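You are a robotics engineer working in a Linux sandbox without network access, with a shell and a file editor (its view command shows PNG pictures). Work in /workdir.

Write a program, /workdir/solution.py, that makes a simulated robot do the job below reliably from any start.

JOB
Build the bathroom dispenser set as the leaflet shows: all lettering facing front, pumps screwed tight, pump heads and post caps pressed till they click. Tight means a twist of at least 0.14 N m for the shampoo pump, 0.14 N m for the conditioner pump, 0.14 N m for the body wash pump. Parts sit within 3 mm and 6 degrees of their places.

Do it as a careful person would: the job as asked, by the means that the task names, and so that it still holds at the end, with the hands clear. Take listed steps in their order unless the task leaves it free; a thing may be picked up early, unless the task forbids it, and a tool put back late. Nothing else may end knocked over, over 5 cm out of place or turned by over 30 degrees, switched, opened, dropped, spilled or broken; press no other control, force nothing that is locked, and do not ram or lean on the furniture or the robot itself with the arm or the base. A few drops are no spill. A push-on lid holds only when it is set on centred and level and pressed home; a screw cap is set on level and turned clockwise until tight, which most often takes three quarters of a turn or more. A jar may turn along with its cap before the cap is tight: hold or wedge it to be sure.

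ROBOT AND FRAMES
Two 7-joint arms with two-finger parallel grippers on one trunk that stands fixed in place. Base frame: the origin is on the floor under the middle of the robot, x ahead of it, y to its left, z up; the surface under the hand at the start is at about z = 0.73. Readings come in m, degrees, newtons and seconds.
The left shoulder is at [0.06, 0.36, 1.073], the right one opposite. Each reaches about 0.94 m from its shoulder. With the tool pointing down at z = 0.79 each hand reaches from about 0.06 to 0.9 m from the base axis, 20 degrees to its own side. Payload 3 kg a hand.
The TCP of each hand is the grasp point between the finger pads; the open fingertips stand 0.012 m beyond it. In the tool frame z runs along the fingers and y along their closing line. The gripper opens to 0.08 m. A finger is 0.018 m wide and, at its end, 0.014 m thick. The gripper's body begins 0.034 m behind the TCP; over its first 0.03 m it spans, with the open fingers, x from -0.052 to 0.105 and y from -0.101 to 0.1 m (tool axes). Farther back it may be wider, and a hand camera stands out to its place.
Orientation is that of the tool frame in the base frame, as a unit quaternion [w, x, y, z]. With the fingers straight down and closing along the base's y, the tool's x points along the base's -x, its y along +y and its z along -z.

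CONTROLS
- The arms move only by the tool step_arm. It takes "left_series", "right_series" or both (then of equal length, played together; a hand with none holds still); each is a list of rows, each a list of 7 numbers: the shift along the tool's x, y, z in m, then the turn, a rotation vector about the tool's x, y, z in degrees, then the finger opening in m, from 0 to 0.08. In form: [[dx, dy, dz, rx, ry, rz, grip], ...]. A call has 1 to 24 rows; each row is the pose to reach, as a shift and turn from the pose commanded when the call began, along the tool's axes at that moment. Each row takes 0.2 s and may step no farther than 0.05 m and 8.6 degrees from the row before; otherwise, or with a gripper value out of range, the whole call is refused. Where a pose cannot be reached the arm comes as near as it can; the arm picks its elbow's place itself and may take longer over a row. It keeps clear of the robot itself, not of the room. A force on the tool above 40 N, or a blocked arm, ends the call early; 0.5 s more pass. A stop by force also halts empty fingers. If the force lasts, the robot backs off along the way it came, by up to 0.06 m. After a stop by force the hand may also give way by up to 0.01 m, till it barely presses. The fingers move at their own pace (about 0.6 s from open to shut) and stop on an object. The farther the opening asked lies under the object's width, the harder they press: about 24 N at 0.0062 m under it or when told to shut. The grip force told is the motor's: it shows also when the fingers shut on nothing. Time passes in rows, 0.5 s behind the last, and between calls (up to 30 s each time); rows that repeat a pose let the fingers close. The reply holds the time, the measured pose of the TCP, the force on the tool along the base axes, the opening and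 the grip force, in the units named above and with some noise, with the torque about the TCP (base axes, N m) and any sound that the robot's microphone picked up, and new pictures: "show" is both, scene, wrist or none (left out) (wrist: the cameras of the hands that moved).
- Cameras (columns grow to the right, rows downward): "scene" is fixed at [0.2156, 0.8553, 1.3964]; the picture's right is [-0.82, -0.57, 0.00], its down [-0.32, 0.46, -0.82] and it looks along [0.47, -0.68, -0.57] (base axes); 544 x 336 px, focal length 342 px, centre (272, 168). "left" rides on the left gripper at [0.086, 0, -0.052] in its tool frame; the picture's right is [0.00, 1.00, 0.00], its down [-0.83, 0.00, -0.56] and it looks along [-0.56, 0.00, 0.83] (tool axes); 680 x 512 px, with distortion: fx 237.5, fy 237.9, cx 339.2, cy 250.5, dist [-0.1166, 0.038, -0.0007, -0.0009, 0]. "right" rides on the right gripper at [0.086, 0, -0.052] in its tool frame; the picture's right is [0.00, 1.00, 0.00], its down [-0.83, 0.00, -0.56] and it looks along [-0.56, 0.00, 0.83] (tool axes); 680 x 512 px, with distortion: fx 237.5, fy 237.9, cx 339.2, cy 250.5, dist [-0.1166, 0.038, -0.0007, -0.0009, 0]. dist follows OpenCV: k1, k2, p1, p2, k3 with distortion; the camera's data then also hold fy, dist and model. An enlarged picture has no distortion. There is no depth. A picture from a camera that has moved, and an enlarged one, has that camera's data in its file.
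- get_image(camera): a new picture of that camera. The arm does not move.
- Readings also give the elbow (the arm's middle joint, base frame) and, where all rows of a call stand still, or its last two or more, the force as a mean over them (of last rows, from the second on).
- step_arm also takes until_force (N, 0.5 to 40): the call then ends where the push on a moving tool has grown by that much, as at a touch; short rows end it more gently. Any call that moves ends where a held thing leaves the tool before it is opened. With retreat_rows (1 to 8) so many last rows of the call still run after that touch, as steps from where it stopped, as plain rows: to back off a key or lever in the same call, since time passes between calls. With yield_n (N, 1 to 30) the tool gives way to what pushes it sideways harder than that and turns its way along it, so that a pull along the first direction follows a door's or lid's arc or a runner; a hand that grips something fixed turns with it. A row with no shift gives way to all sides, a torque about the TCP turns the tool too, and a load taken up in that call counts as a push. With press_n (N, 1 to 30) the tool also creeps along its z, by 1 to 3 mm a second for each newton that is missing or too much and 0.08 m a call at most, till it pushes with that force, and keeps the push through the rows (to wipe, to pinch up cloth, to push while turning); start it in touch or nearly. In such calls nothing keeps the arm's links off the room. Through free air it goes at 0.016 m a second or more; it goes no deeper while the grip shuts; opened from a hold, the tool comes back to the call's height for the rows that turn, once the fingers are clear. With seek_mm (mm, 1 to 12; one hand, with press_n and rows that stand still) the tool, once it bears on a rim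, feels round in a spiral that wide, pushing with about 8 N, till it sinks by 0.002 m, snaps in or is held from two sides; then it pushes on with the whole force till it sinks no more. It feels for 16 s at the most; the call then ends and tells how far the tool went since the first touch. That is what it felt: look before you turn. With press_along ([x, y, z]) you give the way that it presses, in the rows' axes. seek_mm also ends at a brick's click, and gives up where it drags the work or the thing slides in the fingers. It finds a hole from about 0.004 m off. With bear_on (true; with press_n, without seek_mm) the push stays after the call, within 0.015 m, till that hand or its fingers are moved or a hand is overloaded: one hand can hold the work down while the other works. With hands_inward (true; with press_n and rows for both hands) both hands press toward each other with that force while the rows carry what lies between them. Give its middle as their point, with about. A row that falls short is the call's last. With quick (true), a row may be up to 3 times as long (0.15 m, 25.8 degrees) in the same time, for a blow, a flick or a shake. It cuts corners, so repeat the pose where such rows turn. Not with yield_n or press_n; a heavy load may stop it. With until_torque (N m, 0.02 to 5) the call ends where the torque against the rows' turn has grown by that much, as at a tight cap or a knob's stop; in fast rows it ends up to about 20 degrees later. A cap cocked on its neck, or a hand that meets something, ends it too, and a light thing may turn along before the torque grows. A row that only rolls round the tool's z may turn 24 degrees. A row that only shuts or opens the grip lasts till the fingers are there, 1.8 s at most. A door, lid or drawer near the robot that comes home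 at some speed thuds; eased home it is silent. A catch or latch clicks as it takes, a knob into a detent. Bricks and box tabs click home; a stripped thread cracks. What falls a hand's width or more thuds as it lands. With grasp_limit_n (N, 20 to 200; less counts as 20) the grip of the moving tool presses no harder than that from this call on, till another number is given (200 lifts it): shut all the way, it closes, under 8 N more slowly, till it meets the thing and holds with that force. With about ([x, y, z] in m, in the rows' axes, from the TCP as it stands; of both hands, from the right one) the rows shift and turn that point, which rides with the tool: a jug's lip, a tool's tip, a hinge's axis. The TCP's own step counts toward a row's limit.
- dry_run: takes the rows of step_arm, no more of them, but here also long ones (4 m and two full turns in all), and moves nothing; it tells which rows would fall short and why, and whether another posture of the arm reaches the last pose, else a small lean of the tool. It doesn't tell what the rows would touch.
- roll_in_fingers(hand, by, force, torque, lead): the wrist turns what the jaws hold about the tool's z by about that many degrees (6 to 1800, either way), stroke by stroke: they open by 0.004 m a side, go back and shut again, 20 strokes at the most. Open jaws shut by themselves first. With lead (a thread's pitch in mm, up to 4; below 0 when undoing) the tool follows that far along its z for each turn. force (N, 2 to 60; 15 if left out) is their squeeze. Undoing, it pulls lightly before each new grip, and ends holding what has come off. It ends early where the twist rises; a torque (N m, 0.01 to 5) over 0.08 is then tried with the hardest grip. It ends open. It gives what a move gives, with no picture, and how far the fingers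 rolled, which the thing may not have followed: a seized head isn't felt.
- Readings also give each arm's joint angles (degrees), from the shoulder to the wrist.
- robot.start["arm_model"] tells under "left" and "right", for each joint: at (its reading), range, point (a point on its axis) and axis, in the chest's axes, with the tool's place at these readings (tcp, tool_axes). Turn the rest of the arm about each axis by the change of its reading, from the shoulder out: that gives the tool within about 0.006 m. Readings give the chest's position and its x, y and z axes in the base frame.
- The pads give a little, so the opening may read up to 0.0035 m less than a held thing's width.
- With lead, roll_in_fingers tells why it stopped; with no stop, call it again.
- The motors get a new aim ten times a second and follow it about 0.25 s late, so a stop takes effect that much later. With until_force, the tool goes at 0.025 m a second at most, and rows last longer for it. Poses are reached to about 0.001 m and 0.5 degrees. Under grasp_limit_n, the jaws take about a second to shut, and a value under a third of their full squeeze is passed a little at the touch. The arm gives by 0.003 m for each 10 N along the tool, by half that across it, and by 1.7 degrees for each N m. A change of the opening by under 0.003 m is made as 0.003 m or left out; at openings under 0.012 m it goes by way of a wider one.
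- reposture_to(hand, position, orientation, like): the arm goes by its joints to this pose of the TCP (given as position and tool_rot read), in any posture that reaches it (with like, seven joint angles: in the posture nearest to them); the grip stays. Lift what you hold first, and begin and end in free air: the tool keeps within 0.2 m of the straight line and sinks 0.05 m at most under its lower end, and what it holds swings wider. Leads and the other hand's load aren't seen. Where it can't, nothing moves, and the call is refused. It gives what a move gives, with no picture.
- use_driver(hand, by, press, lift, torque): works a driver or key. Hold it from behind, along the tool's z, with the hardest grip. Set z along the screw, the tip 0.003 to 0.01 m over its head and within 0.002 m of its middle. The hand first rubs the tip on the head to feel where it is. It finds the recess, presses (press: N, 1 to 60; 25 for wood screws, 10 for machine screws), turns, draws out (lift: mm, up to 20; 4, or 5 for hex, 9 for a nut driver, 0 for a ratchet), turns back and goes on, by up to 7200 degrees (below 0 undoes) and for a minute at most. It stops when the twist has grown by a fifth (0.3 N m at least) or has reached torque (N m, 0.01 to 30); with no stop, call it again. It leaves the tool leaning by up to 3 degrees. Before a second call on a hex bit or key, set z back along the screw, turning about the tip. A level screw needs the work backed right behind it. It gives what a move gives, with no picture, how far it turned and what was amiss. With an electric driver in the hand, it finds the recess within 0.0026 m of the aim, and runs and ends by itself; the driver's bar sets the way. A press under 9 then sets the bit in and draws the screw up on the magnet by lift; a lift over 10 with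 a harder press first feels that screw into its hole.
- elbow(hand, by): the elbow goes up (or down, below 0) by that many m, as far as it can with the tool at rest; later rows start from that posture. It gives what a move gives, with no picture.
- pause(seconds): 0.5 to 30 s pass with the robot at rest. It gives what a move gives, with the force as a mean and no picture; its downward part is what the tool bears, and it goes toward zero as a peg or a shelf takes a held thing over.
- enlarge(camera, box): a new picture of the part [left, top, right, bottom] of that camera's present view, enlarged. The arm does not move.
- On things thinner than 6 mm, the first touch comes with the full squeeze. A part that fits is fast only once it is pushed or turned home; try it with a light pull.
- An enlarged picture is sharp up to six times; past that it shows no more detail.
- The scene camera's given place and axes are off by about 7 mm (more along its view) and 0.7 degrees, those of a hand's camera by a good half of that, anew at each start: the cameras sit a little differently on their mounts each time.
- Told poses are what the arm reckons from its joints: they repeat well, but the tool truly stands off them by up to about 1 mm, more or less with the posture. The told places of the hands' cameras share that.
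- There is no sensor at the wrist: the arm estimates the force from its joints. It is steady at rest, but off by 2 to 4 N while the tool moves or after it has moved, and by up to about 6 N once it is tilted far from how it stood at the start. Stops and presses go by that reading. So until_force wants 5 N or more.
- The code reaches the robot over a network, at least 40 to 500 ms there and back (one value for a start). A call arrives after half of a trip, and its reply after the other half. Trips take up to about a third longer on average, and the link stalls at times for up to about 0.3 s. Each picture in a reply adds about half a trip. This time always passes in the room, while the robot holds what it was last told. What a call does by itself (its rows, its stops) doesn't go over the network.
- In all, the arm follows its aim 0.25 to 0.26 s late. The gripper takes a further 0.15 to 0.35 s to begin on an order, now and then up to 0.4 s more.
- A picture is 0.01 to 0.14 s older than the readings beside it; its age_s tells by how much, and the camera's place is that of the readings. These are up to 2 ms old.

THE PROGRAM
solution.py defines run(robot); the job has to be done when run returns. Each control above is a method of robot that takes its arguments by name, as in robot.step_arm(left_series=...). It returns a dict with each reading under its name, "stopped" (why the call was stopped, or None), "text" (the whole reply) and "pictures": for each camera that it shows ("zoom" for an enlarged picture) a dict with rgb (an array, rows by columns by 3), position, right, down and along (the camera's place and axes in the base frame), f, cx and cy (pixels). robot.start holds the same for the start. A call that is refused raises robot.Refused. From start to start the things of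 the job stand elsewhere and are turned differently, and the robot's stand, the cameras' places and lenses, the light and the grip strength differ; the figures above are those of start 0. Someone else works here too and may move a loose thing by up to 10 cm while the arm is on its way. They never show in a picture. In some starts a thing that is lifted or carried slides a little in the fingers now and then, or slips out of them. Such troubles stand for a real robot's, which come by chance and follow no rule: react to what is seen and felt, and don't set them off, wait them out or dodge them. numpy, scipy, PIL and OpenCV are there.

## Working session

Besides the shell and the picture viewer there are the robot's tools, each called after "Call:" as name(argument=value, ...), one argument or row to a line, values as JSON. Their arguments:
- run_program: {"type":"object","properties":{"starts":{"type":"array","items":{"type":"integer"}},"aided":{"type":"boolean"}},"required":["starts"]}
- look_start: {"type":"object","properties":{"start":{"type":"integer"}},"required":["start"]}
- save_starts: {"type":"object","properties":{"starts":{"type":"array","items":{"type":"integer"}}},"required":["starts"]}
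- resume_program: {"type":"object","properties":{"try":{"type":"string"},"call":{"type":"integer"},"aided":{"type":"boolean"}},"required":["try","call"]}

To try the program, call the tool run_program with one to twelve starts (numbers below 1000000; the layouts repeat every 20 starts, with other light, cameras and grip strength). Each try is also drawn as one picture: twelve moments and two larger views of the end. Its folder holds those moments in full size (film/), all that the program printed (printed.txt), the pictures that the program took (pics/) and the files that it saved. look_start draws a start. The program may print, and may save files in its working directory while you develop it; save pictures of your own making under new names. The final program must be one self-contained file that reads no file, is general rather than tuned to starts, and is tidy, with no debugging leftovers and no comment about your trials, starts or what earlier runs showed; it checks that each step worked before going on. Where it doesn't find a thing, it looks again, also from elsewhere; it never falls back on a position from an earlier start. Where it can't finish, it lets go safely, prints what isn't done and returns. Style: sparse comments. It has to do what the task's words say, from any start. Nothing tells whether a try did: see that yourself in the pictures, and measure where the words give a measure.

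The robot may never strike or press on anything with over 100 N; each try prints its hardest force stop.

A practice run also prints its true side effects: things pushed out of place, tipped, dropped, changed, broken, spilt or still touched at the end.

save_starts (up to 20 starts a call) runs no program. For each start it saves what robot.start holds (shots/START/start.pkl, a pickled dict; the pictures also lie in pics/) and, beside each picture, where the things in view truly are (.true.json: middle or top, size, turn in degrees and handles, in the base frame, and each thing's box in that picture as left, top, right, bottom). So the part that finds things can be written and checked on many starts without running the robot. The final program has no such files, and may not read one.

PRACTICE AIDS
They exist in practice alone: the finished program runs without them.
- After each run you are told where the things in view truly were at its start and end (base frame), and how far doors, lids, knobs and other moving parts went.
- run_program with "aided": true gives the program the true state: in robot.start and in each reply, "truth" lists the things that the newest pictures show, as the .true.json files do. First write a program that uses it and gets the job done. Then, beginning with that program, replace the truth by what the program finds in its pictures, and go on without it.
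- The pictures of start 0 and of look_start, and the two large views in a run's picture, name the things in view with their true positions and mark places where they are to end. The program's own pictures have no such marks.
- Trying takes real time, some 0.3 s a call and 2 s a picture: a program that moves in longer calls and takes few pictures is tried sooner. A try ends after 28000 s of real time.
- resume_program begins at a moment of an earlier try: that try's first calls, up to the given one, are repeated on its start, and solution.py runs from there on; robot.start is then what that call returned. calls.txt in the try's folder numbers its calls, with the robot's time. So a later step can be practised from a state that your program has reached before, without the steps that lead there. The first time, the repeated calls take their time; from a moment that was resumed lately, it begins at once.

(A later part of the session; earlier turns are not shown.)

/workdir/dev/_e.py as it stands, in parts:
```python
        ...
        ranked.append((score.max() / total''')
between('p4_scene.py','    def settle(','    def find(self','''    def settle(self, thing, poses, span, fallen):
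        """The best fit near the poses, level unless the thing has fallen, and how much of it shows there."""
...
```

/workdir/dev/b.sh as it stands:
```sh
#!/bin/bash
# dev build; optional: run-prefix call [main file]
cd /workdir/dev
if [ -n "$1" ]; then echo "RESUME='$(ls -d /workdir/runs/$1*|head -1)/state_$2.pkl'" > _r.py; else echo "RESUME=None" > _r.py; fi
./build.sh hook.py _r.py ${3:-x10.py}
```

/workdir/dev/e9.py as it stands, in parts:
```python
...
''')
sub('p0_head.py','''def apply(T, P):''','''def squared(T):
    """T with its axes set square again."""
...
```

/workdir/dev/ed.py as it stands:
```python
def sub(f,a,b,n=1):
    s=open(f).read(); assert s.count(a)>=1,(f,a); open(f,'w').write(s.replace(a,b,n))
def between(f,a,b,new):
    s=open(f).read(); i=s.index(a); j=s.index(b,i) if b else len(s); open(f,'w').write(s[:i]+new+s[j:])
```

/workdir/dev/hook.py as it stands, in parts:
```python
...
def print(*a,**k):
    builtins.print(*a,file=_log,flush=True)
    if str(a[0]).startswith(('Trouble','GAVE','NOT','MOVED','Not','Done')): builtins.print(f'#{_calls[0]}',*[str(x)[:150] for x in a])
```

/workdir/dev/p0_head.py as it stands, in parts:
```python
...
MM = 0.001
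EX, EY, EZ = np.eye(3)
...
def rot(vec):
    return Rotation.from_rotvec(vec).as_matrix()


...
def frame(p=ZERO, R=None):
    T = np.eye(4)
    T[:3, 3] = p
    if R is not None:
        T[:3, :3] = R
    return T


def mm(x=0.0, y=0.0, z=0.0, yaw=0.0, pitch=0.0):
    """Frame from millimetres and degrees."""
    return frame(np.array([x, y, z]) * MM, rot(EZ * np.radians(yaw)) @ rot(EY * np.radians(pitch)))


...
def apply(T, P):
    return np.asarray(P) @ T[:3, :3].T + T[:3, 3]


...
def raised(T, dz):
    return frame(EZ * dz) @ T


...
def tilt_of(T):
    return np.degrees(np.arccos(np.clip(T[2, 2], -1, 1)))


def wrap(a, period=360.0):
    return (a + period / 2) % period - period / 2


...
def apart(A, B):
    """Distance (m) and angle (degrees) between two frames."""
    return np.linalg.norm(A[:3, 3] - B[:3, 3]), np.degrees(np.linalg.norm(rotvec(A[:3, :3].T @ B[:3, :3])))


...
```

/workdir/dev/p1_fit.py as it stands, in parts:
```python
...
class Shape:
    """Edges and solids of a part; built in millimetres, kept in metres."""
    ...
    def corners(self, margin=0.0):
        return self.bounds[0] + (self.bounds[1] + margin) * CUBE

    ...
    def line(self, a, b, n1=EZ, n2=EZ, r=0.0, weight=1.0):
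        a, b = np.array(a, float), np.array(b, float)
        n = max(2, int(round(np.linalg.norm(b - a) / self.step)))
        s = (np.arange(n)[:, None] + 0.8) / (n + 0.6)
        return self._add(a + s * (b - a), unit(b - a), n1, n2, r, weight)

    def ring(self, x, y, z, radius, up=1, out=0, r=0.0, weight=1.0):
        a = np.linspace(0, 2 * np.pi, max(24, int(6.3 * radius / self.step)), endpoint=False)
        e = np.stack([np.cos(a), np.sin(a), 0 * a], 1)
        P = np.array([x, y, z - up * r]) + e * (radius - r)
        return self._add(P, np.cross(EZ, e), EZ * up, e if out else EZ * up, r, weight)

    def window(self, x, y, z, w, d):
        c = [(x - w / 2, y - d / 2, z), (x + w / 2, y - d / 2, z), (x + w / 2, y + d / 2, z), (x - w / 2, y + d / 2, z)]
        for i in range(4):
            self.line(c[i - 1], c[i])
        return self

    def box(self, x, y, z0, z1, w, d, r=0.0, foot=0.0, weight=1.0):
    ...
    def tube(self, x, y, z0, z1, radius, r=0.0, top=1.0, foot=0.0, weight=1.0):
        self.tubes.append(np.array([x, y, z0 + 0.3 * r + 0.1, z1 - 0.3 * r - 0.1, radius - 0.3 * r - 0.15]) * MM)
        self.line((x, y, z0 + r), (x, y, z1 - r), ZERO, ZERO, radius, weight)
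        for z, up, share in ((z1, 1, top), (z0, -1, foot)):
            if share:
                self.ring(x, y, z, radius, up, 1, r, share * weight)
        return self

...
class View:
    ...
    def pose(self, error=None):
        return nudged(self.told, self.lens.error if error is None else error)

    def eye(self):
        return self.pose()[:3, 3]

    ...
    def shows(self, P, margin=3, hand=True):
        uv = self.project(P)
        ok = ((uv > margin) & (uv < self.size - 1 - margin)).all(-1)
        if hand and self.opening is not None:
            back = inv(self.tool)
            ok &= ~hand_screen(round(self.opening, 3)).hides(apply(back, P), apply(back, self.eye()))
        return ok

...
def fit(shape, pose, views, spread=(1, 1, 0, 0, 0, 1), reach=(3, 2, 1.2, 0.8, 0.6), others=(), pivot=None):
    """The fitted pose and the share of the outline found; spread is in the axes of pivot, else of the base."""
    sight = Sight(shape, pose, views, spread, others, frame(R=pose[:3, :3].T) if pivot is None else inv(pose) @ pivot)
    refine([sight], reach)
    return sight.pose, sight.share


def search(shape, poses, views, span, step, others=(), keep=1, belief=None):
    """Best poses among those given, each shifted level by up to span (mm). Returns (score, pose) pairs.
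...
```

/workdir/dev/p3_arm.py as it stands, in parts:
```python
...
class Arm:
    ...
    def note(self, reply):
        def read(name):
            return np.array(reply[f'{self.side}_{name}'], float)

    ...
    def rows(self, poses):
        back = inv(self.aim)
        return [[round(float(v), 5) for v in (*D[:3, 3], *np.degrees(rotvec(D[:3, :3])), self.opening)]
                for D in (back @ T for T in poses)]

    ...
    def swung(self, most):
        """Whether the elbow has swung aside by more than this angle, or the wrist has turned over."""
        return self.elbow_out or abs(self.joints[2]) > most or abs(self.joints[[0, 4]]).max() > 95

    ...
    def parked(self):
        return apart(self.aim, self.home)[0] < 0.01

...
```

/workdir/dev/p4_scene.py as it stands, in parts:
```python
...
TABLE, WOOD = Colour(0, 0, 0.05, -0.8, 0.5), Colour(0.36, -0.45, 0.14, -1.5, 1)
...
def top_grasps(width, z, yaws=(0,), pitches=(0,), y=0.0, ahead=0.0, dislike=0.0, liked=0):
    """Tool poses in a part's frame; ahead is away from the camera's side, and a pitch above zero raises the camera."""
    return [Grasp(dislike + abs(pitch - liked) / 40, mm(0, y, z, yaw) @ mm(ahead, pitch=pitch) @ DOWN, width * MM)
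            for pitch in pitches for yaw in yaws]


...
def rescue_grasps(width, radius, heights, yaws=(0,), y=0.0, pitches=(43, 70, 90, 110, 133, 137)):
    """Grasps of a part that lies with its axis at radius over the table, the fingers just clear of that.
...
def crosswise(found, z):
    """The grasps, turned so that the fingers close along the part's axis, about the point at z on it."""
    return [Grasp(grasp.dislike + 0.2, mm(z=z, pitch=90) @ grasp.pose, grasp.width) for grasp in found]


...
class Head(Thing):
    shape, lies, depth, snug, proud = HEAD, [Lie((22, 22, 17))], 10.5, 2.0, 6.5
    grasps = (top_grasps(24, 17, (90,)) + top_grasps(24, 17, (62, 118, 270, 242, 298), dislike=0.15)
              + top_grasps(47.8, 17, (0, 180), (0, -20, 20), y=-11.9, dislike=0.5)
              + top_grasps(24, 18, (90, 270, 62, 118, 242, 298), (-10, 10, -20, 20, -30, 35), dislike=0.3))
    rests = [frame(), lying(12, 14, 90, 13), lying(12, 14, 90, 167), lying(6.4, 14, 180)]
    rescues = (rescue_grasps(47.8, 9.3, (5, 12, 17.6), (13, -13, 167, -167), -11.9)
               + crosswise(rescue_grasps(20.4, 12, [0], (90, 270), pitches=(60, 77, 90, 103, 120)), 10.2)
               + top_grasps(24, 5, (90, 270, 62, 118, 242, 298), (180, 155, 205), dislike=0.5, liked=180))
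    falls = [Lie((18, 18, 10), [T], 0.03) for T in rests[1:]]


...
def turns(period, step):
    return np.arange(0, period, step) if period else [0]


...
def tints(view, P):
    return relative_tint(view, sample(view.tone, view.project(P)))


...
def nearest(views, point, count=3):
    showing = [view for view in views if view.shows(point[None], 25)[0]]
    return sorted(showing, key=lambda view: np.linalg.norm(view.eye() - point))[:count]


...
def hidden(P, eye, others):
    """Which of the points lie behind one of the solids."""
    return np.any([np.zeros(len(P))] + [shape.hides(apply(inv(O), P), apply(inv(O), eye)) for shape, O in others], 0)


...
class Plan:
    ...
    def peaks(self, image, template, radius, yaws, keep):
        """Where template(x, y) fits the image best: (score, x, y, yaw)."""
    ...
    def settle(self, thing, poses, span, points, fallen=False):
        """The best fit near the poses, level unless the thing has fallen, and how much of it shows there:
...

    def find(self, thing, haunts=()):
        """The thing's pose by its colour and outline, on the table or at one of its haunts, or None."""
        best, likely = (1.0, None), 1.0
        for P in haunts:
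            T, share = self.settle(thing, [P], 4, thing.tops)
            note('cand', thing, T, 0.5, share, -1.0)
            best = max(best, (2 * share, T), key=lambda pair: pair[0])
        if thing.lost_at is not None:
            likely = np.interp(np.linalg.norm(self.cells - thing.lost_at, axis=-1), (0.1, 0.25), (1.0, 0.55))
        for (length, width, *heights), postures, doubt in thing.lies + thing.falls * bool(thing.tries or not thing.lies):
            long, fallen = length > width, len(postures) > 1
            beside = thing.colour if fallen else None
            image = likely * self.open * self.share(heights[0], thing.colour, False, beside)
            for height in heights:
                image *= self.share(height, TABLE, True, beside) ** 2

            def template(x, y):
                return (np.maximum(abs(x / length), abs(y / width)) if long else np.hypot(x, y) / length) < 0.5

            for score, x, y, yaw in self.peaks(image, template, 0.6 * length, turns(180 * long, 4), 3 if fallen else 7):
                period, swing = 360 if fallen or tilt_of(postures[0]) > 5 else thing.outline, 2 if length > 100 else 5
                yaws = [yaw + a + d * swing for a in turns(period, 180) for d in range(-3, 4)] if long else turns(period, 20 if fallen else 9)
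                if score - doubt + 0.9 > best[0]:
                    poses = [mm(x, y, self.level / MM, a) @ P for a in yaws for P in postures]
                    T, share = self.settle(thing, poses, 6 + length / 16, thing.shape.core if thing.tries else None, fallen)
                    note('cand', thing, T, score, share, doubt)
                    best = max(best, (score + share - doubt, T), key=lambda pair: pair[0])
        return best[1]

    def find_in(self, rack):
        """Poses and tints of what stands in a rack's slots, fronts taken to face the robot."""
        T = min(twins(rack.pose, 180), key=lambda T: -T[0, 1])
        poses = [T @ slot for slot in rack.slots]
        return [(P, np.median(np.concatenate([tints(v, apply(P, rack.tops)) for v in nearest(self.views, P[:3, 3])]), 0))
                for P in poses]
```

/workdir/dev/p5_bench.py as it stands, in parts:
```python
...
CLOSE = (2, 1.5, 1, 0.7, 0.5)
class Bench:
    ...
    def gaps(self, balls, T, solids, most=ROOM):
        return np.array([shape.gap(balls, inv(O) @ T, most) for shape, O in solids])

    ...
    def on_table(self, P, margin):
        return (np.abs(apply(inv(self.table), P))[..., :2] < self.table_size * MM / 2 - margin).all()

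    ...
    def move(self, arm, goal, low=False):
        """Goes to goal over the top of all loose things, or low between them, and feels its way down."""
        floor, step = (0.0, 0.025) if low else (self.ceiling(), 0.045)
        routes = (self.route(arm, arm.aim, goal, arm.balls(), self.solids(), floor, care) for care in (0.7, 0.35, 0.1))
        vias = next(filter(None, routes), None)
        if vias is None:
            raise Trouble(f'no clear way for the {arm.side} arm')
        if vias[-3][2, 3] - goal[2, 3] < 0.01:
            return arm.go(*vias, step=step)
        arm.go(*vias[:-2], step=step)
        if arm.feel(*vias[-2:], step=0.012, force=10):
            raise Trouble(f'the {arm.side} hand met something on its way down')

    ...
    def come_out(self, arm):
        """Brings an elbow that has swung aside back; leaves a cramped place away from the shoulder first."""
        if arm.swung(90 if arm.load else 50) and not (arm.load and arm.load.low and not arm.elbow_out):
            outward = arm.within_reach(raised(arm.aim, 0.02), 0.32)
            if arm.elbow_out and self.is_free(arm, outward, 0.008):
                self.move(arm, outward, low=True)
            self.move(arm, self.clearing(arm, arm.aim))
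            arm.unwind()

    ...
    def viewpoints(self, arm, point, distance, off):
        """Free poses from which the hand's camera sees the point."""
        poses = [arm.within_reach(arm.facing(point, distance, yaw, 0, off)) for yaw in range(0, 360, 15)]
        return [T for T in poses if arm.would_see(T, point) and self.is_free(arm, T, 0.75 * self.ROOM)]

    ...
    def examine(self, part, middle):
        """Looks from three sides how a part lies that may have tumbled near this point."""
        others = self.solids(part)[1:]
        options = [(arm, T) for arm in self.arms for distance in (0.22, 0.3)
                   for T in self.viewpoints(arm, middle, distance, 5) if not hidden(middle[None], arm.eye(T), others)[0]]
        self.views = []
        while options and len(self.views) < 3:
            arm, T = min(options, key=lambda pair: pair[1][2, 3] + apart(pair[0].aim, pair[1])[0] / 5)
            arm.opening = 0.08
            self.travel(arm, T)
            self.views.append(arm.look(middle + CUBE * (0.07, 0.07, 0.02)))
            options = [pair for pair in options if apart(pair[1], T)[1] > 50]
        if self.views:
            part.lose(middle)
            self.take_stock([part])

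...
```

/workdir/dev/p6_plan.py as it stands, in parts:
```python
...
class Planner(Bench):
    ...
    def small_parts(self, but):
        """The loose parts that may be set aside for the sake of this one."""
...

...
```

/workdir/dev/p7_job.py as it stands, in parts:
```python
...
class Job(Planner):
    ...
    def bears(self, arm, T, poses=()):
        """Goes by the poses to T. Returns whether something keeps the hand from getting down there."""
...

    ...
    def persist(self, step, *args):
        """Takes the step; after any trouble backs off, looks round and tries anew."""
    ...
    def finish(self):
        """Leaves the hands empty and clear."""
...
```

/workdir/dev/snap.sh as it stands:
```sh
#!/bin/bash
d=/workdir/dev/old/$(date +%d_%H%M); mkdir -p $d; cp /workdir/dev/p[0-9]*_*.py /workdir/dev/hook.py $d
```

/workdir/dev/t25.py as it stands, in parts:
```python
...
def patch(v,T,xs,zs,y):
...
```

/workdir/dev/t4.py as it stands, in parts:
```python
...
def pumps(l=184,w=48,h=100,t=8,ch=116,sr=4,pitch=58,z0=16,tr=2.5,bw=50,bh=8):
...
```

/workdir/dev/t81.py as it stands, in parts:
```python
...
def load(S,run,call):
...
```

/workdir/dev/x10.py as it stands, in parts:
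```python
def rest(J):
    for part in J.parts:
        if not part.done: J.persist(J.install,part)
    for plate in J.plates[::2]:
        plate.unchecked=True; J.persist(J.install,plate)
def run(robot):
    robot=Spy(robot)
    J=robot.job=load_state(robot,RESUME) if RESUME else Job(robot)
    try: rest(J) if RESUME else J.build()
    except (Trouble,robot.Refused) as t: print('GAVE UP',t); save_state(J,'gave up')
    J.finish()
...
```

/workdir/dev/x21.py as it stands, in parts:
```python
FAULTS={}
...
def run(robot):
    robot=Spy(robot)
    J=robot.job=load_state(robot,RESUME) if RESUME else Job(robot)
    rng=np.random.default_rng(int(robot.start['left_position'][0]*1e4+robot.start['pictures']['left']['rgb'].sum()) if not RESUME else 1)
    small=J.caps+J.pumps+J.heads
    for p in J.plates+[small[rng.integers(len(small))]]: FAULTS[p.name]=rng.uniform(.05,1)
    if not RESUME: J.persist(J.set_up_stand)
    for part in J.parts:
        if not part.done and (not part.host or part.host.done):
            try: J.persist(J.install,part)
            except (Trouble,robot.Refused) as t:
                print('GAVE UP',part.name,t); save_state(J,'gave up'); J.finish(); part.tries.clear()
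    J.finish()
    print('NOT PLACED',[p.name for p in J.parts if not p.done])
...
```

```bash
cd /workdir/dev; cat t85.py; cat t84.py; cat t74.py; cat dv.py | head -80
```

```text
from t74 import *
for seed in map(int,sys.argv[2:]):
  s,J,b=fall(seed,sys.argv[1]); print(seed,show(b.pose),show(J.stand.pose))
  sol=J.solids(b)+[(b.shape,b.pose)]; names=['table','wall','leaf']+[t.name for t in J.standing(b)]+['self']
  for g in b.rescues:
    T=b.pose@g.pose
    if tilt_of(T)<145: continue
    gaps=J.gaps(hand_skin(round(g.width+OPEN_TO_TAKE,3)),T,sol,.005)
    print('  ',g.width,round(180-tilt_of(T)),round(closing_yaw(T)),[round(a.slack(T),1) for a in J.arms],[(n,round(x*1000,1)) for n,x in zip(names,gaps) if x<.0003])
from t74 import *
import t81
S,run,call=[c for c in t81.cases('048_start65') if c[2]==505][0]
J=load_state(dv._R(),sorted(glob.glob(run+'/state_*.pkl'),key=lambda f:abs(int(f.split('_')[-1][:-4])-506))[0]); J.__class__=Dry; J.out=[]
b=J.part=J.heads[0]; print(b.pose)
if b.pose is None: b.pose=mm(566.4,-142.6,750,-54.1,180)
print(show(b.pose),[ (t.name,round(J.gaps(b.shape.balls,b.pose,[t.solid()],.2)[0]*1000)) for t in J.standing(b) if apart(t.pose,b.pose)[0]<.2])
for g in b.grasps+b.rescues:
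  for arm in J.arms:
    a=J.awkwardness(arm,b,b.pose,g,b.draw,OPEN_TO_TAKE,J.solids(b))
    if np.isfinite(a): print(arm.side,show(g.pose),round(a,2),round(180-tilt_of(b.pose@g.pose)))
try: J.fetch(b)
except Trouble as t: J.out.append('FAIL')
print(J.out)
# random falls of small parts, real fetch on a dry job
from t28 import *
import dv
dv.note=lambda *a:None
SP=pickle.load(open('SPOT.pkl','rb'))
class Dry(Job):
    def find_front(s,p): pass
    def examine(s,p,m): pass
    def leg(s,p,goal,what):
        w=s.choose(p,p.pose,goal); arm=w.arm
        if arm is None: raise Trouble('no way')
        arm.load,arm.held,arm.width=p,inv(w.grasp.pose),w.grasp.width
        a=raised(w.start@w.grasp.pose,(p.depth+10 if s.fallen(p) else p.draw)*MM); c=raised(w.goal@w.grasp.pose,(max(p.draw,p.depth)+5)*MM)
        v=next(filter(None,(s.route(arm,a,c,arm.balls(),s.solids(),0.0 if p.low else s.ceiling(),care) for care in(.7,.35,.1))),None); arm.load=None
        C=''.join('C' if arm.cramped(P@w.grasp.pose) else '' for P in (w.start,w.goal))
        s.out.append(f'[{what} {arm.side[0]}{w.cost:.1f}{C} {180-tilt_of(a):.0f}/{180-tilt_of(c):.0f} t{tilt_of(goal):.0f} @{goal[0,3]*1000:.0f},{goal[1,3]*1000:.0f}'+(']' if v else ' NOROUTE]'))
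        p.pose=w.goal; p.rack=None
    def shift(s,p,goal): s.leg(p,goal,'' if p is s.part else p.name)
    def pick(s,p,goal): s.leg(p,goal,'put')
def fall(seed,kind):
    rng=np.random.default_rng(seed)
    while True:
        s=int(rng.integers(20)); J=truejob(s,Dry); J.level=J.stand.pose[2,3]; J.stand.pose=SP[s]; J.out=[]
        L=getattr(J,kind); b=J.part=L[int(rng.integers(len(L)))]
        for q in J.parts[:J.parts.index(b)]: q.pose=J.stand.pose@q.goal; q.seated=True; q.rack=None
        u=rng.uniform(0,1); p=(1-u)*b.pose[:3,3]+u*(J.stand.pose@b.goal)[:3,3]
        P=b.rests[int(rng.choice(len(b.rests),p={'plates':(.1,.42,.42,.06),'heads':(0,.4,.4,.2),'caps':(0,.8,.2),'pumps':(.5,.5)}[kind]))]
        yaw=rng.uniform(0,360) if kind!='plates' or rng.random()<.3 else -90+rng.normal(0,25)
        T=mm(p[0]/MM,p[1]/MM,J.level/MM)@mm(*rng.normal(0,50 if kind=='pumps' else 22,2),0,yaw)@P
        if J.gaps(b.shape.balls,T,J.solids(b)[1:]).min()<0.001 or not J.on_table(apply(T,b.shape.corners()),0): continue
        b.pose=T; b.rack=None; return s,J,b
if __name__=='__main__':
  for seed in (map(int,sys.argv[3:]) if sys.argv[2]=="l" else range(int(sys.argv[2]),int(sys.argv[3]))):
    s,J,b=fall(seed,sys.argv[1]); t0=time.time(); first=show(inv(J.stand.pose)@b.pose)
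    try: J.fetch(b)
    except Trouble as t: J.out.append('FAIL')
    print(seed,s,b.name[:4],first.replace('.00',''),*J.out,round(time.time()-t0),flush=True)
import pickle,glob,os,sys,json,time
for f in sorted(glob.glob('/workdir/dev/p[0-9]*_*.py')): exec(compile(open(f).read(),f,'exec'))
from PIL import Image
def rundir(n): return n if isinstance(n,str) else glob.glob(f'/workdir/runs/{n:03d}_*')[0]
def views(run,tag=None,shared=True,nums=None):
    run=rundir(run); out=[]; lenses={}
    pngs=sorted(glob.glob(run+'/pics/*_zoom.png'),key=lambda f:int(os.path.basename(f).split('_')[0]))
    fs=sorted(glob.glob(run+'/v[0-9]*.pkl'),key=lambda f:int(os.path.basename(f)[1:-4]))
    pngs=pngs[len(pngs)-len(fs):]
    for k,(f,png) in enumerate(zip(fs,pngs)):
        if nums and k+1 not in nums: continue
        d=pickle.load(open(f,'rb'))
        if tag and not any(d['tag'].startswith(t) for t in ([tag] if isinstance(tag,str) else tag)): continue
        L=lenses.setdefault(d['side'],Lens(d['mount'])) if shared else Lens(d['mount'])
        L.error=d['error']
        v=View(dict(d['pic'],rgb=np.array(Image.open(png).convert('RGB'))),L,d['tcp'],d['opening']); v.d=d; v.tag=d['tag']; v.side=d['side']; v.num=k+1
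        out.append(v)
    return out
def truth(start):
    T={}
    for c in ['scene','left','right']:
        for t in json.load(open(f'/workdir/shots/{start%20}/pics/000_{c}.true.json'))['things']:
            T[(t['name'],tuple(t['centre']))]=t
    return list(T.values())
def draw(view,items=(),scale=1,others=()):
    im=cv2.resize(view.rgb,None,fx=scale,fy=scale,interpolation=cv2.INTER_CUBIC if scale>1 else cv2.INTER_AREA)
    im=(255*(im/255.)**0.8).astype(np.uint8)
    for shape,T in items:
        Q,uv,n,w=view.edges(shape,T,others)
        for p in uv: cv2.circle(im,tuple(np.round(((p+.5)*scale-.5)*16).astype(int)),11,(255,0,0),-1,cv2.LINE_AA,4)
    return im
def sheet(name,ims,cols=2,rot=True,labels=None):
    h=max(i.shape[0] for i in ims);w=max(i.shape[1] for i in ims)
    M=np.zeros((-(-len(ims)//cols)*h,cols*w,3),np.uint8)
    for k,i in enumerate(ims):
        M[k//cols*h:k//cols*h+i.shape[0],k%cols*w:k%cols*w+i.shape[1]]=i[::-1,::-1] if rot else i
        if labels: cv2.putText(M,str(labels[k]),(k%cols*w+3,k//cols*h+14),0,.45,(255,255,0),1,cv2.LINE_AA)
    Image.fromarray(M).save(f'/workdir/pics/{name}.png')
def show(T): return f"({T[0,3]*1000:.2f} {T[1,3]*1000:.2f} {T[2,3]*1000:.2f} yaw {yaw_of(T):.2f} tilt {tilt_of(T):.2f})"
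def dims(make,par,sets,names=None,iters=6,reach=0.8,verbose=True,free=(1,1,0,0,0,1)):
    from scipy.spatial import cKDTree
    par=dict(par); names=names or list(par)
    for it in range(iters):
        sh=make(**par); rows=[];Js=[];Ws=[]
        shs={k:make(**{**par,k:par[k]+1e-3}) for k in names}
        for S in sets:
            S[0],q=fit(sh,S[0],S[1],free,(reach,reach)); T=S[0]
            for v in S[1]:
                Q,uv,n,w=v.edges(sh,T)
                if not len(Q): continue
                px=max(1.5,reach*MM*v.scale(T[:3,3])); off,tr=find_edges(v,uv,n,px); J=[]
                for k in names:
                    Q2,uv2,_,_=v.edges(shs[k],T)
                    d,i=cKDTree(Q2).query(Q); uv2=np.where(d[:,None]<1e-5,uv2[i],uv)
                    J.append(((uv2-uv)*n).sum(1)/1e-3)
                Js.append(np.array(J).T);rows.append(off);Ws.append(np.c_[w*tr,np.full(len(w),px*.4)])
        J=np.vstack(Js);e=np.concatenate(rows);W0=np.vstack(Ws);d=np.zeros(len(names))
        for _ in range(8):
            W=W0[:,0]/(1+((e-J@d)/W0[:,1])**2)**2
            d=np.linalg.solve(J.T@(J*W[:,None])+0.3*np.eye(len(d)),J.T@(W*e))
        for k,x in zip(names,d): par[k]+=x
    if verbose: print({k:round(float(v),2) for k,v in par.items()},'rms',np.sqrt((W*(e-J@d)**2).sum()/W.sum()).round(3))
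    return par
def tpose(start,name,k=0):
    t=[t for t in truth(start) if t['name']==name][k]; c=np.array(t['centre'])*1000; z=t['foot_top_z'][0]*1000
    T=mm(c[0],c[1],z,t['yaw'])
    if name.endswith('head'): T=T@mm(0,12,0)
    if name.endswith('pump'): T=T@mm(0,0,84)
    return T
def calib(V,side,T0,use=('stand','survey','far'),fingers=True,verbose=True):
    vs=[v for v in V if v.side==side]; lens=vs[0].lens; lens.error=np.zeros(6)
    S=[]
    fv=[v for v in vs if v.tag=='fingers'][0]
    if fingers:
        if fv.opening is not None: fv.gap=fv.opening; fv.opening=None
        S.append(Sight(finger_edges(fv.gap),fv.tool,[fv],np.zeros(6)))
    st=Sight(STAND,T0,[v for v in vs if v.tag in use],(1,1,.003,0,0,1))
    refine(S+[st],(7,6,5,4,3,2.5,2,1.5,1.2,.8,.6,.6),lens)
    if verbose: print(side,np.round(lens.error*1000,2),show(st.pose),[round(s.share,2) for s in S+[st]])
    return st.pose
```

```bash
cd /workdir/dev; python3 - <<'E'
from ed import *
sub('p4_scene.py',"""    rescues = (rescue_grasps(47.8, 9.3, (5, 12, 17.6), (13, -13, 167, -167), -11.9)
               + crosswise(rescue_grasps(20.4, 12, [0], (90, 270), pitches=(60, 77, 90, 103, 120)), 10.2)
               + top_grasps(24, 5, (90, 270, 62, 118, 242, 298), (180, 155, 205), dislike=0.5, liked=180))""",
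"""    rescues = (rescue_grasps(47.8, 8.8, (5, 12, 17.6), (13, -13, 167, -167), -11.9)
               + top_grasps(24, 4, (90, 270, 62, 118, 242, 298), (180, 155, 205), dislike=0.5, liked=180))""")
E
(timeout 280 python3 t74.py heads 0 8 > /tmp/h1.txt 2>&1 &) ; timeout 280 python3 t74.py heads 8 16; cat /tmp/h1.txt
```

```text
8 2 sham (253.21 24.33 20.40 yaw 72.27 tilt 180) [ l1.8 43/43 t180 @560,-180] [ l1.4 47/43 t90 @443,16] [ r0.8 0/0 t90 @452,173] [ r1.0 47/43 t0 @440,180] [put r0.0 0/0 t0 @627,98] 89
0 17 cond (162 -49.95 12 yaw -144.05 tilt 90) [ r1.4 20/20 t90 @393,-372] [ r0.8 47/43 t0 @405,-105] [put r0.0 0/0 t0 @554,72] 34
1 5 body (170.38 -104.82 12 yaw -179.08 tilt 90) [ r1.1 0/0 t90 @420,-164] [ r0.7 47/43 t0 @400,-150] [put l0.0 0/0 t0 @581,16] 58
2 16 sham (165.99 -74.06 20.40 yaw -76.91 tilt 180) FAIL 1
3 12 cond (162.90 93.96 12 yaw -102.08 tilt 90) [ r1.1 20/20 t90 @613,-318] [ r1.5 47/43 t0 @505,-79] [put l0.1 0/0 t0 @598,112] 24
4 14 body (167.43 -42.95 20.40 yaw -60.90 tilt 180) [ l1.1 43/47 t90 @546,-137] [ l0.8 43/43 t90 @528,-203] [ r0.5 47/43 t0 @553,-184] [put l0.0 0/0 t0 @596,-22] 27
5 11 cond (203.87 -72.52 12 yaw 149.70 tilt 90) [ r1.1 20/20 t90 @586,-420] [ r0.6 47/43 t0 @553,-118] [put r0.0 0/0 t0 @634,28] 29
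```

```bash
cd /workdir/dev; ./snap.sh >/dev/null 2>&1; pkill -f t74.py; grep -n '.\{121,\}' p[0-9]*_*.py | grep -v 'note(' | cut -c1-220; grep -n "_shape(" *.py | grep -v "^p2_\|^old" | head
```

```text
p1_fit.py:87:        self.rows += [np.concatenate([row[:3] + p, row[3:]]) for row in other.rows[::max(1, round(self.step / other.step))]]
p2_parts.py:3:# ---------------------------------------------------------------- the parts (mm, origin under the middle, front toward -y)
p2_parts.py:76:PUMP, PLATE, PUMP_RACK, PLATE_RACK, BAR_REST = pump_shape(), plate_shape(), pump_rack_shape(), plate_rack_shape(), bar_rest_shape()
p4_scene.py:127:    grasps = (top_grasps(57.6, 32, (0, 180), (15, 22), y=16.3) + top_grasps(57.6, 32, (0, 180), y=16.3, ahead=24, dislike=1.0)
p4_scene.py:367:        return mm(*middle, self.level / MM, wrap(angle, 90)), np.array(size if abs(wrap(angle, 180)) < 45 else size[::-1])
p4_scene.py:406:        for (length, width, *heights), postures, doubt in thing.lies + thing.falls * bool(thing.tries or not thing.lies):
p4_scene.py:418:                yaws = [yaw + a + d * swing for a in turns(period, 180) for d in range(-3, 4)] if long else turns(period, 20 if fallen else 9)
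p4_scene.py:421:                    T, share = self.settle(thing, poses, 6 + length / 16, thing.shape.core if thing.tries else None, fallen)
p4_scene.py:430:        return [(P, np.median(np.concatenate([tints(v, apply(P, rack.tops)) for v in nearest(self.views, P[:3, 3])]), 0))
p5_bench.py:195:            fits = [fit(whole, G, views, reach=(4, 3, 2, 1.5)) for _, G in search(whole, guesses, views, span, step, keep=3)]
p5_bench.py:320:            T, share = max((fit(thing.shape, P, [view], spread, CLOSE, others) for P in starts), key=lambda pair: pair[1])
p5_bench.py:339:                   for T in self.viewpoints(arm, middle, distance, 5) if not hidden(middle[None], arm.eye(T), others)[0]]
p6_plan.py:95:                solids = self.fixtures + [(thing.shape, T) for thing, T in poses.items() if thing not in self.small_parts(part)]
p6_plan.py:112:            room.append(self.on_table(apply(T, thing.shape.corners()), margin) * (np.linalg.norm(beyond, axis=1) - radii).min())
p6_plan.py:123:        return np.inf if vias is None else way.cost + (max(P[2, 3] for P in vias) - start[2, 3]) * (30 + abs(way.grasp.pose[0, 3]) * 1e4)
p6_plan.py:180:        costs = [apart(T, part.pose)[0] + 2 * max(T[0, 3] - 0.62, 0) + 8 * max(wished - r, 0) for T, r in zip(spots, room)]
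p6_plan.py:199:                if self.gaps(part.shape.balls, T, solids[1:]).min() < 0.01 or not self.on_table(apply(T, part.shape.corners()), 0.02):
p7_job.py:11:    """The pose of a held part that was at T and may have slid, tipped or rolled, and the share of its outline that shows."""
p7_job.py:23:    fits = [fit(part.shape, G, [view], (1e-4, 7e-4, 2e-3, tip / 3, tip, turn), CLOSE, others, jaws) for G, tip in guesses]
p7_job.py:154:                    if not self.bears(arm, tap @ T, [raised(P, 4.2 * MM) for P in (arm.aim, arm.aim, tap @ T, tap @ T)]):
p7_job.py:188:        """Tries the held part with a light pull and draws it out of its place unless it is fast. Returns whether it came."""
p7_job.py:249:        """Pushes a plate upright, and extra mm on, with the shut fingertips; side is 1 if it leans to the rear, else -1."""
p7_job.py:373:            arm = max(self.arms, key=lambda arm: min(8, len(self.viewpoints(arm, place[:3, 3], 0.24, 15))) - arm.parked())
safe_045.py:411:def stand_shape():
safe_045.py:421:def bottle_shape(w=48, h=96.0, rv=5.5, rt=5.5, rb=5.5, neck=11.55, top=121.9, bore=8.35):
safe_045.py:432:def bar_shape(l=240, w=40, t=8, big=13.0, small=4.8):
safe_045.py:439:def cap_shape(r=9, h=15, top=19, r2=5):
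safe_045.py:445:def head_shape(r=12, z0=8.8, z1=20.4, f=2.8, skirt=8.8, l=35.8, w=8.1, s0=12.8, s1=18.1):
safe_045.py:450:def pump_shape(r=15.53, h=16, r0=15.86, stem=4.55, top=36.8, r1=3.5, c=1.5, tube=2.7):
safe_045.py:456:def plate_shape(l=50, t=4, h=28):
safe_045.py:463:def pump_rack_shape(l=190, w=44, z0=92, z1=100, bw=64, bh=10, wall=10):
safe_045.py:468:def plate_rack_shape(l=230, w=34, h=11, slot=5.2):
safe_045.py:473:def bar_rest_shape(x=74, t=10, w=50, h=12, spine=12, sh=5):
```

```bash
cd /workdir/dev; python3 - <<'E'
import pickle,numpy as np
G={}
for f in ('p0_head.py','p1_fit.py','p2_parts.py'): exec(open(f).read(),G)
pickle.dump({k:(v.table,v.boxes,v.tubes) for k,v in G.items() if isinstance(v,G['Shape'])},open('/tmp/shapes.pkl','wb'))
E
cat > p2_parts.py <<'E'


# ---------------------------------------------------------------- the parts
# Millimetres; the origin is under the middle and the front is toward -y.

PITCH, POCKET_Y, FLOOR, SLOT_Y, POST_X, POST_TOP = 62.0, 16.0, 10.0, -41.0, 106.0, 108.7
SEAT, CAP_SEAT, PUMP_SEAT, HEAD_SEAT, LEAD = 12.0, 116.3, 121.0, 147.5, 3.0


def stand_shape():
    s = Shape(4).box(0, 0, 0, FLOOR, 240, 100, foot=0.3)
    s.box(0, 16.3, FLOOR, 34.6, 182.4, 57.6).box(0, SLOT_Y, FLOOR, 19.3, 180.2, 10.9)
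    for x in (-PITCH, 0, PITCH):
        s.window(x, POCKET_Y, 34.6, 50.4, 50.4).window(x, SLOT_Y, 19.3, 51.9, 5.6)
    for x in (-POST_X, POST_X):
        s.tube(x, POCKET_Y, FLOOR, POST_TOP, 5.9).tube(x, POCKET_Y, POST_TOP, 127.4, 3.95, 1.3)
    return s


def bottle_shape():
    width, height, rounding, top = 48, 96.0, 5.5, 121.9
    s = Shape(2.5).box(0, 0, 0, height - 0.5, width - 1, width - 1, 6, weight=0)
    s.tube(0, 0, height + 4, top, 11.55).ring(0, 0, top, 8.35)
    for out, along in ((EX, EY), (EY, -EX), (-EX, -EY), (-EY, EX)):
        corner = (out + along) * (width / 2 - rounding)
        s.line(corner + 5 * EZ, corner + (height - 6) * EZ, out, along, rounding)
        for z, up, weight in ((height - rounding, EZ, 1.5), (rounding, -EZ, 0.6)):
            middle = out * (width / 2 - rounding) + z * EZ
            s.line(middle - 19 * along, middle + 19 * along, out, up, rounding, weight)
    return s


def bar_shape():
    s = Shape(3).box(0, 0, 0, 8, 240, 40, foot=0.5)
    for x, radius in ((-POST_X, 4.8), (-PITCH, 13), (0, 13), (PITCH, 13), (POST_X, 4.8)):
        s.ring(x, 0, 8, radius)
    return s


def cap_shape():
    s = Shape(1).tube(0, 0, 0, 15, 9, foot=0.6)
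    s.tubes.append(np.array([0, 0, 15, 18.9, 5]) * MM)
    return s.ring(0, 0, 19, 5)


def head_shape():
    s = Shape(1.2).tube(0, 0, 8.8, 20.4, 12, 2.8, foot=1).tube(0, 0, 0, 8.8, 8.8, top=0, foot=0.5)
    return s.box(0, -21.9, 12.8, 18.1, 8.1, 27.8, 1.0, foot=1)


def pump_shape():
    s = Shape(1.5).tube(0, 0, 0, 16, 15.53, 0.6).ring(0, 0, 0, 15.86, -1, 1, weight=0.6)
    s.tube(0, 0, 16, 35.3, 4.55, top=0).ring(0, 0, 36.8, 3.5)
    return s.tube(0, 0, -84, 0, 2.7, top=0, weight=0.2)


def plate_shape():
    s = Shape(1.2).box(0, 0, 0, 28, 50, 4, foot=0.3)
    for stripe in (24.4, 25.55):
        s.line((-21, -2, stripe), (21, -2, stripe), -EY, -EY, weight=0.5)
    return s


def pump_rack_shape():
    s = Shape(4).box(0, 0, 92, 100, 190, 44, foot=0.5).box(0, 0, 0, 10, 190, 64, foot=0.3)
    return s.box(-90, 0, 10, 92, 10, 44).box(90, 0, 10, 92, 10, 44)


def plate_rack_shape():
    s = Shape(4).box(0, 0, 0, 11, 230, 34, foot=0.3)
    return s.line((-115, 2.6, 11), (115, 2.6, 11)).line((-115, -2.6, 11), (115, -2.6, 11))


STAND, BOTTLE, BAR, CAP, HEAD = stand_shape(), bottle_shape(), bar_shape(), cap_shape(), head_shape()
PUMP, PLATE, PUMP_RACK, PLATE_RACK = pump_shape(), plate_shape(), pump_rack_shape(), plate_rack_shape()
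BAR_REST = Shape(2).box(-74, 0, 0, 12, 10, 50).box(74, 0, 0, 12, 10, 50).box(0, 0, 0, 5, 148, 12)
LEAFLET, LEAFLET_LEAN = Shape(100).box(0, 30, 0, 314, 421, 60), frame(R=rot(-EX * np.radians(29)))
E
grep -n PIN_TOP p*.py
python3 - <<'E'
import pickle,numpy as np
G={}
for f in ('p0_head.py','p1_fit.py','p2_parts.py'): exec(open(f).read(),G)
O=pickle.load(open('/tmp/shapes.pkl','rb'))
for k,(t,b,u) in O.items():
    v=G[k]; print(k,np.allclose(t,v.table),np.allclose(np.array(b),np.array(v.boxes)),np.allclose(np.array(u),np.array(v.tubes)))
from ed import *
sub('p1_fit.py',"""        self.rows += [np.concatenate([row[:3] + p, row[3:]]) for row in other.rows[::max(1, round(self.step / other.step))]]
""","""        every = max(1, round(self.step / other.step))
        self.rows += [np.concatenate([row[:3] + p, row[3:]]) for row in other.rows[::every]]
""")
sub('p4_scene.py',"""    grasps = (top_grasps(57.6, 32, (0, 180), (15, 22), y=16.3) + top_grasps(57.6, 32, (0, 180), y=16.3, ahead=24, dislike=1.0)
""","""    grasps = (top_grasps(57.6, 32, (0, 180), (15, 22), y=16.3)
              + top_grasps(57.6, 32, (0, 180), y=16.3, ahead=24, dislike=1.0)
""")
sub('p4_scene.py',"""        return mm(*middle, self.level / MM, wrap(angle, 90)), np.array(size if abs(wrap(angle, 180)) < 45 else size[::-1])
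""","""        size = size if abs(wrap(angle, 180)) < 45 else size[::-1]
        return mm(*middle, self.level / MM, wrap(angle, 90)), np.array(size)
""")
between('p4_scene.py','    def find(self, thing, haunts=()):','    def find_in(','''    def guesses(self, thing, lie):
        """Where the thing's colour suggests that it lies so: pairs of a score and the poses to try there."""
        length, width, *heights = lie.patch
        long, tumbled = length > width, len(lie.poses) > 1
        beside = thing.colour if tumbled else None
        image = self.open * self.share(heights[0], thing.colour, False, beside)
        for height in heights:
            image *= self.share(height, TABLE, True, beside) ** 2
        if thing.lost_at is not None:
            image *= np.interp(np.linalg.norm(self.cells - thing.lost_at, axis=-1), (0.1, 0.25), (1.0, 0.55))

        def template(x, y):
            return (np.maximum(abs(x / length), abs(y / width)) if long else np.hypot(x, y) / length) < 0.5

        period = 360 if tumbled or tilt_of(lie.poses[0]) > 5 else thing.outline
        swings = np.arange(-3, 4) * (2 if length > 100 else 5)
        for score, x, y, yaw in self.peaks(image, template, 0.6 * length, turns(180 * long, 4), 3 if tumbled else 7):
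            yaws = [yaw + a + d for a in turns(period, 180) for d in swings] if long else turns(period, 20 if tumbled else 9)
            yield score, [mm(x, y, self.level / MM, a) @ P for a in yaws for P in lie.poses]

    def find(self, thing, haunts=()):
        """The thing's pose by its colour and outline, on the table or at one of its haunts, or None."""
        best = (1.0, None)
        for P in haunts:
            T, share = self.settle(thing, [P], 4, thing.tops)
            note('cand', thing, T, 0.5, share, -1.0)
            best = max(best, (2 * share, T), key=lambda pair: pair[0])
        points = thing.shape.core if thing.tries else None
        for lie in thing.lies + thing.falls * bool(thing.tries or not thing.lies):
            for score, poses in self.guesses(thing, lie):
                if score - lie.doubt + 0.9 > best[0]:
                    T, share = self.settle(thing, poses, 6 + lie.patch[0] / 16, points, len(lie.poses) > 1)
                    note('cand', thing, T, score, share, lie.doubt)
                    best = max(best, (score + share - lie.doubt, T), key=lambda pair: pair[0])
        return best[1]

''')
s=open('p4_scene.py').read()
i=s.index('    def guesses(');j=s.index('    def find(self')
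body=s[i:j].replace('tumbled','fallen').replace("""            yaws = [yaw + a + d for a in turns(period, 180) for d in swings] if long else turns(period, 20 if fallen else 9)
""","""            along = [yaw + a + d for a in turns(period, 180) for d in swings]
            yaws = along if long else turns(period, 20 if fallen else 9)
""")
open('p4_scene.py','w').write(s[:i]+body+s[j:])
sub('p4_scene.py',"""        poses = [T @ slot for slot in rack.slots]
        return [(P, np.median(np.concatenate([tints(v, apply(P, rack.tops)) for v in nearest(self.views, P[:3, 3])]), 0))
                for P in poses]
""","""        poses = [T @ slot for slot in rack.slots]
        seen = [[tints(view, apply(P, rack.tops)) for view in nearest(self.views, P[:3, 3])] for P in poses]
        return [(P, np.median(np.concatenate(t), 0)) for P, t in zip(poses, seen)]
""")
sub('p5_bench.py',"""            fits = [fit(whole, G, views, reach=(4, 3, 2, 1.5)) for _, G in search(whole, guesses, views, span, step, keep=3)]
            best = max(best, *fits, key=lambda pair: pair[1])
""","""            starts = search(whole, guesses, views, span, step, keep=3)
            best = max(best, *(fit(whole, G, views, reach=(4, 3, 2, 1.5)) for _, G in starts), key=lambda pair: pair[1])
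""")
sub('p5_bench.py',"""            T, share = max((fit(thing.shape, P, [view], spread, CLOSE, others) for P in starts), key=lambda pair: pair[1])
""","""            fits = [fit(thing.shape, P, [view], spread, CLOSE, others) for P in starts]
            T, share = max(fits, key=lambda pair: pair[1])
""")
sub('p5_bench.py',"""        options = [(arm, T) for arm in self.arms for distance in (0.22, 0.3)
                   for T in self.viewpoints(arm, middle, distance, 5) if not hidden(middle[None], arm.eye(T), others)[0]]
""","""        options = [(arm, T) for arm in self.arms for distance in (0.22, 0.3)
                   for T in self.viewpoints(arm, middle, distance, 5)
                   if not hidden(middle[None], arm.eye(T), others)[0]]
""")
sub('p5_bench.py',"""        if arm.swung(90 if arm.load else 50) and not (arm.load and arm.load.low and not arm.elbow_out):
""","""        carries_low = arm.load and arm.load.low
        if arm.elbow_out or not carries_low and arm.swung(90 if arm.load else 50):
""")
sub('p6_plan.py',"""                solids = self.fixtures + [(thing.shape, T) for thing, T in poses.items() if thing not in self.small_parts(part)]
""","""                small = self.small_parts(part)
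                solids = self.fixtures + [(thing.shape, T) for thing, T in poses.items() if thing not in small]
""")
sub('p6_plan.py',"""            room.append(self.on_table(apply(T, thing.shape.corners()), margin) * (np.linalg.norm(beyond, axis=1) - radii).min())
""","""            gap = (np.linalg.norm(beyond, axis=1) - radii).min()
            room.append(gap * self.on_table(apply(T, thing.shape.corners()), margin))
""")
sub('p6_plan.py',"""        return np.inf if vias is None else way.cost + (max(P[2, 3] for P in vias) - start[2, 3]) * (30 + abs(way.grasp.pose[0, 3]) * 1e4)
""","""        if vias is None:
            return np.inf
        lift, off_centre = max(P[2, 3] for P in vias) - start[2, 3], abs(way.grasp.pose[0, 3])
        return way.cost + lift * (30 + 1e4 * off_centre)
""")
sub('p6_plan.py',"""        costs = [apart(T, part.pose)[0] + 2 * max(T[0, 3] - 0.62, 0) + 8 * max(wished - r, 0) for T, r in zip(spots, room)]
""","""        costs = [apart(T, part.pose)[0] + 2 * max(T[0, 3] - 0.62, 0) + 8 * max(wished - r, 0)
                 for T, r in zip(spots, room)]
""")
sub('p6_plan.py',"""                if self.gaps(part.shape.balls, T, solids[1:]).min() < 0.01 or not self.on_table(apply(T, part.shape.corners()), 0.02):
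                    continue
""","""                crowded = self.gaps(part.shape.balls, T, solids[1:]).min() < 0.01
                if crowded or not self.on_table(apply(T, part.shape.corners()), 0.02):
                    continue
""")
sub('p7_job.py','''"""The pose of a held part that was at T and may have slid, tipped or rolled, and the share of its outline that shows."""''','''"""The pose of a held part that was at T and may have slid, tipped or rolled, and how much of it shows."""''')
sub('p7_job.py',"""    fits = [fit(part.shape, G, [view], (1e-4, 7e-4, 2e-3, tip / 3, tip, turn), CLOSE, others, jaws) for G, tip in guesses]
""","""    fits = [fit(part.shape, G, [view], (1e-4, 7e-4, 2e-3, tip / 3, tip, turn), CLOSE, others, jaws)
            for G, tip in guesses]
""")
sub('p7_job.py',"""                    if not self.bears(arm, tap @ T, [raised(P, 4.2 * MM) for P in (arm.aim, arm.aim, tap @ T, tap @ T)]):
""","""                    hop = [raised(P, 4.2 * MM) for P in (arm.aim, arm.aim, tap @ T, tap @ T)]
                    if not self.bears(arm, tap @ T, hop):
""")
sub('p7_job.py','''"""Tries the held part with a light pull and draws it out of its place unless it is fast. Returns whether it came."""''','''"""Pulls lightly at the held part and draws it out of its place unless it is fast. Returns whether it came."""''')
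sub('p7_job.py','''"""Pushes a plate upright, and extra mm on, with the shut fingertips; side is 1 if it leans to the rear, else -1."""''','''"""Pushes a plate upright, and extra mm on, with the shut fingertips; side is 1 if it leans back, else -1."""''')
sub('p7_job.py',"""            arm = max(self.arms, key=lambda arm: min(8, len(self.viewpoints(arm, place[:3, 3], 0.24, 15))) - arm.parked())
""","""            arm = max(self.arms, key=lambda a: min(8, len(self.viewpoints(a, place[:3, 3], 0.24, 15))) - a.parked())
""")
E
grep -n '.\{121,\}' p[0-9]*_*.py | grep -v 'note(' | cut -c1-220; cat ed.py; grep -n "def find_in" -B3 p4_scene.py
```

```text
STAND True True True
BOTTLE True True True
BAR True True True
CAP True True True
HEAD True True True
PUMP True True True
PLATE True True True
PUMP_RACK True True True
PLATE_RACK True True True
BAR_REST True True True
LEAFLET True True True
def sub(f,a,b,n=1):
    s=open(f).read(); assert s.count(a)>=1,(f,a); open(f,'w').write(s.replace(a,b,n))
def between(f,a,b,new):
    s=open(f).read(); i=s.index(a); j=s.index(b,i) if b else len(s); open(f,'w').write(s[:i]+new+s[j:])
433-                    best = max(best, (score + share - lie.doubt, T), key=lambda pair: pair[0])
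434-        return best[1]
435-
436:    def find_in(self, rack):
```

```bash
cd /workdir/dev; python3 - <<'E'
from ed import *
sub('x21.py',"""    for p in J.plates+[small[rng.integers(len(small))]]: FAULTS[p.name]=rng.uniform(.05,1)
""","""    for p in [J.plates[k] for k in rng.permutation(3)[:2]]+[J.bottles[rng.integers(3)]]: FAULTS[p.name]=rng.uniform(.05,1)
    if rng.random()<.5: FAULTS[J.pumps[rng.integers(3)].name]=rng.choice([.03,.99])
    print('MOVED FAULTS',FAULTS)
""")
sub('x21.py',"""    J.finish()
    print('NOT""","""    for plate in J.plates[::2]:
        if plate.done:
            plate.unchecked=True
            try: J.persist(J.install,plate)
            except (Trouble,robot.Refused) as t: print('GAVE UP',plate.name,t)
    J.finish()
    print('NOT""")
E
python3 t80.py 46 46 2>&1 | head -2; ./b.sh "" "" x21.py
```

```text
046_start44 10  19.9
046_start46 10 nrack BAD 4.6 -0.0, plate0 BAD 4.6 -0.0, plate1 BAD 4.0 -0.0, plate2 BAD 4.2 -0.0 18.9
2442 ../solution.py
```

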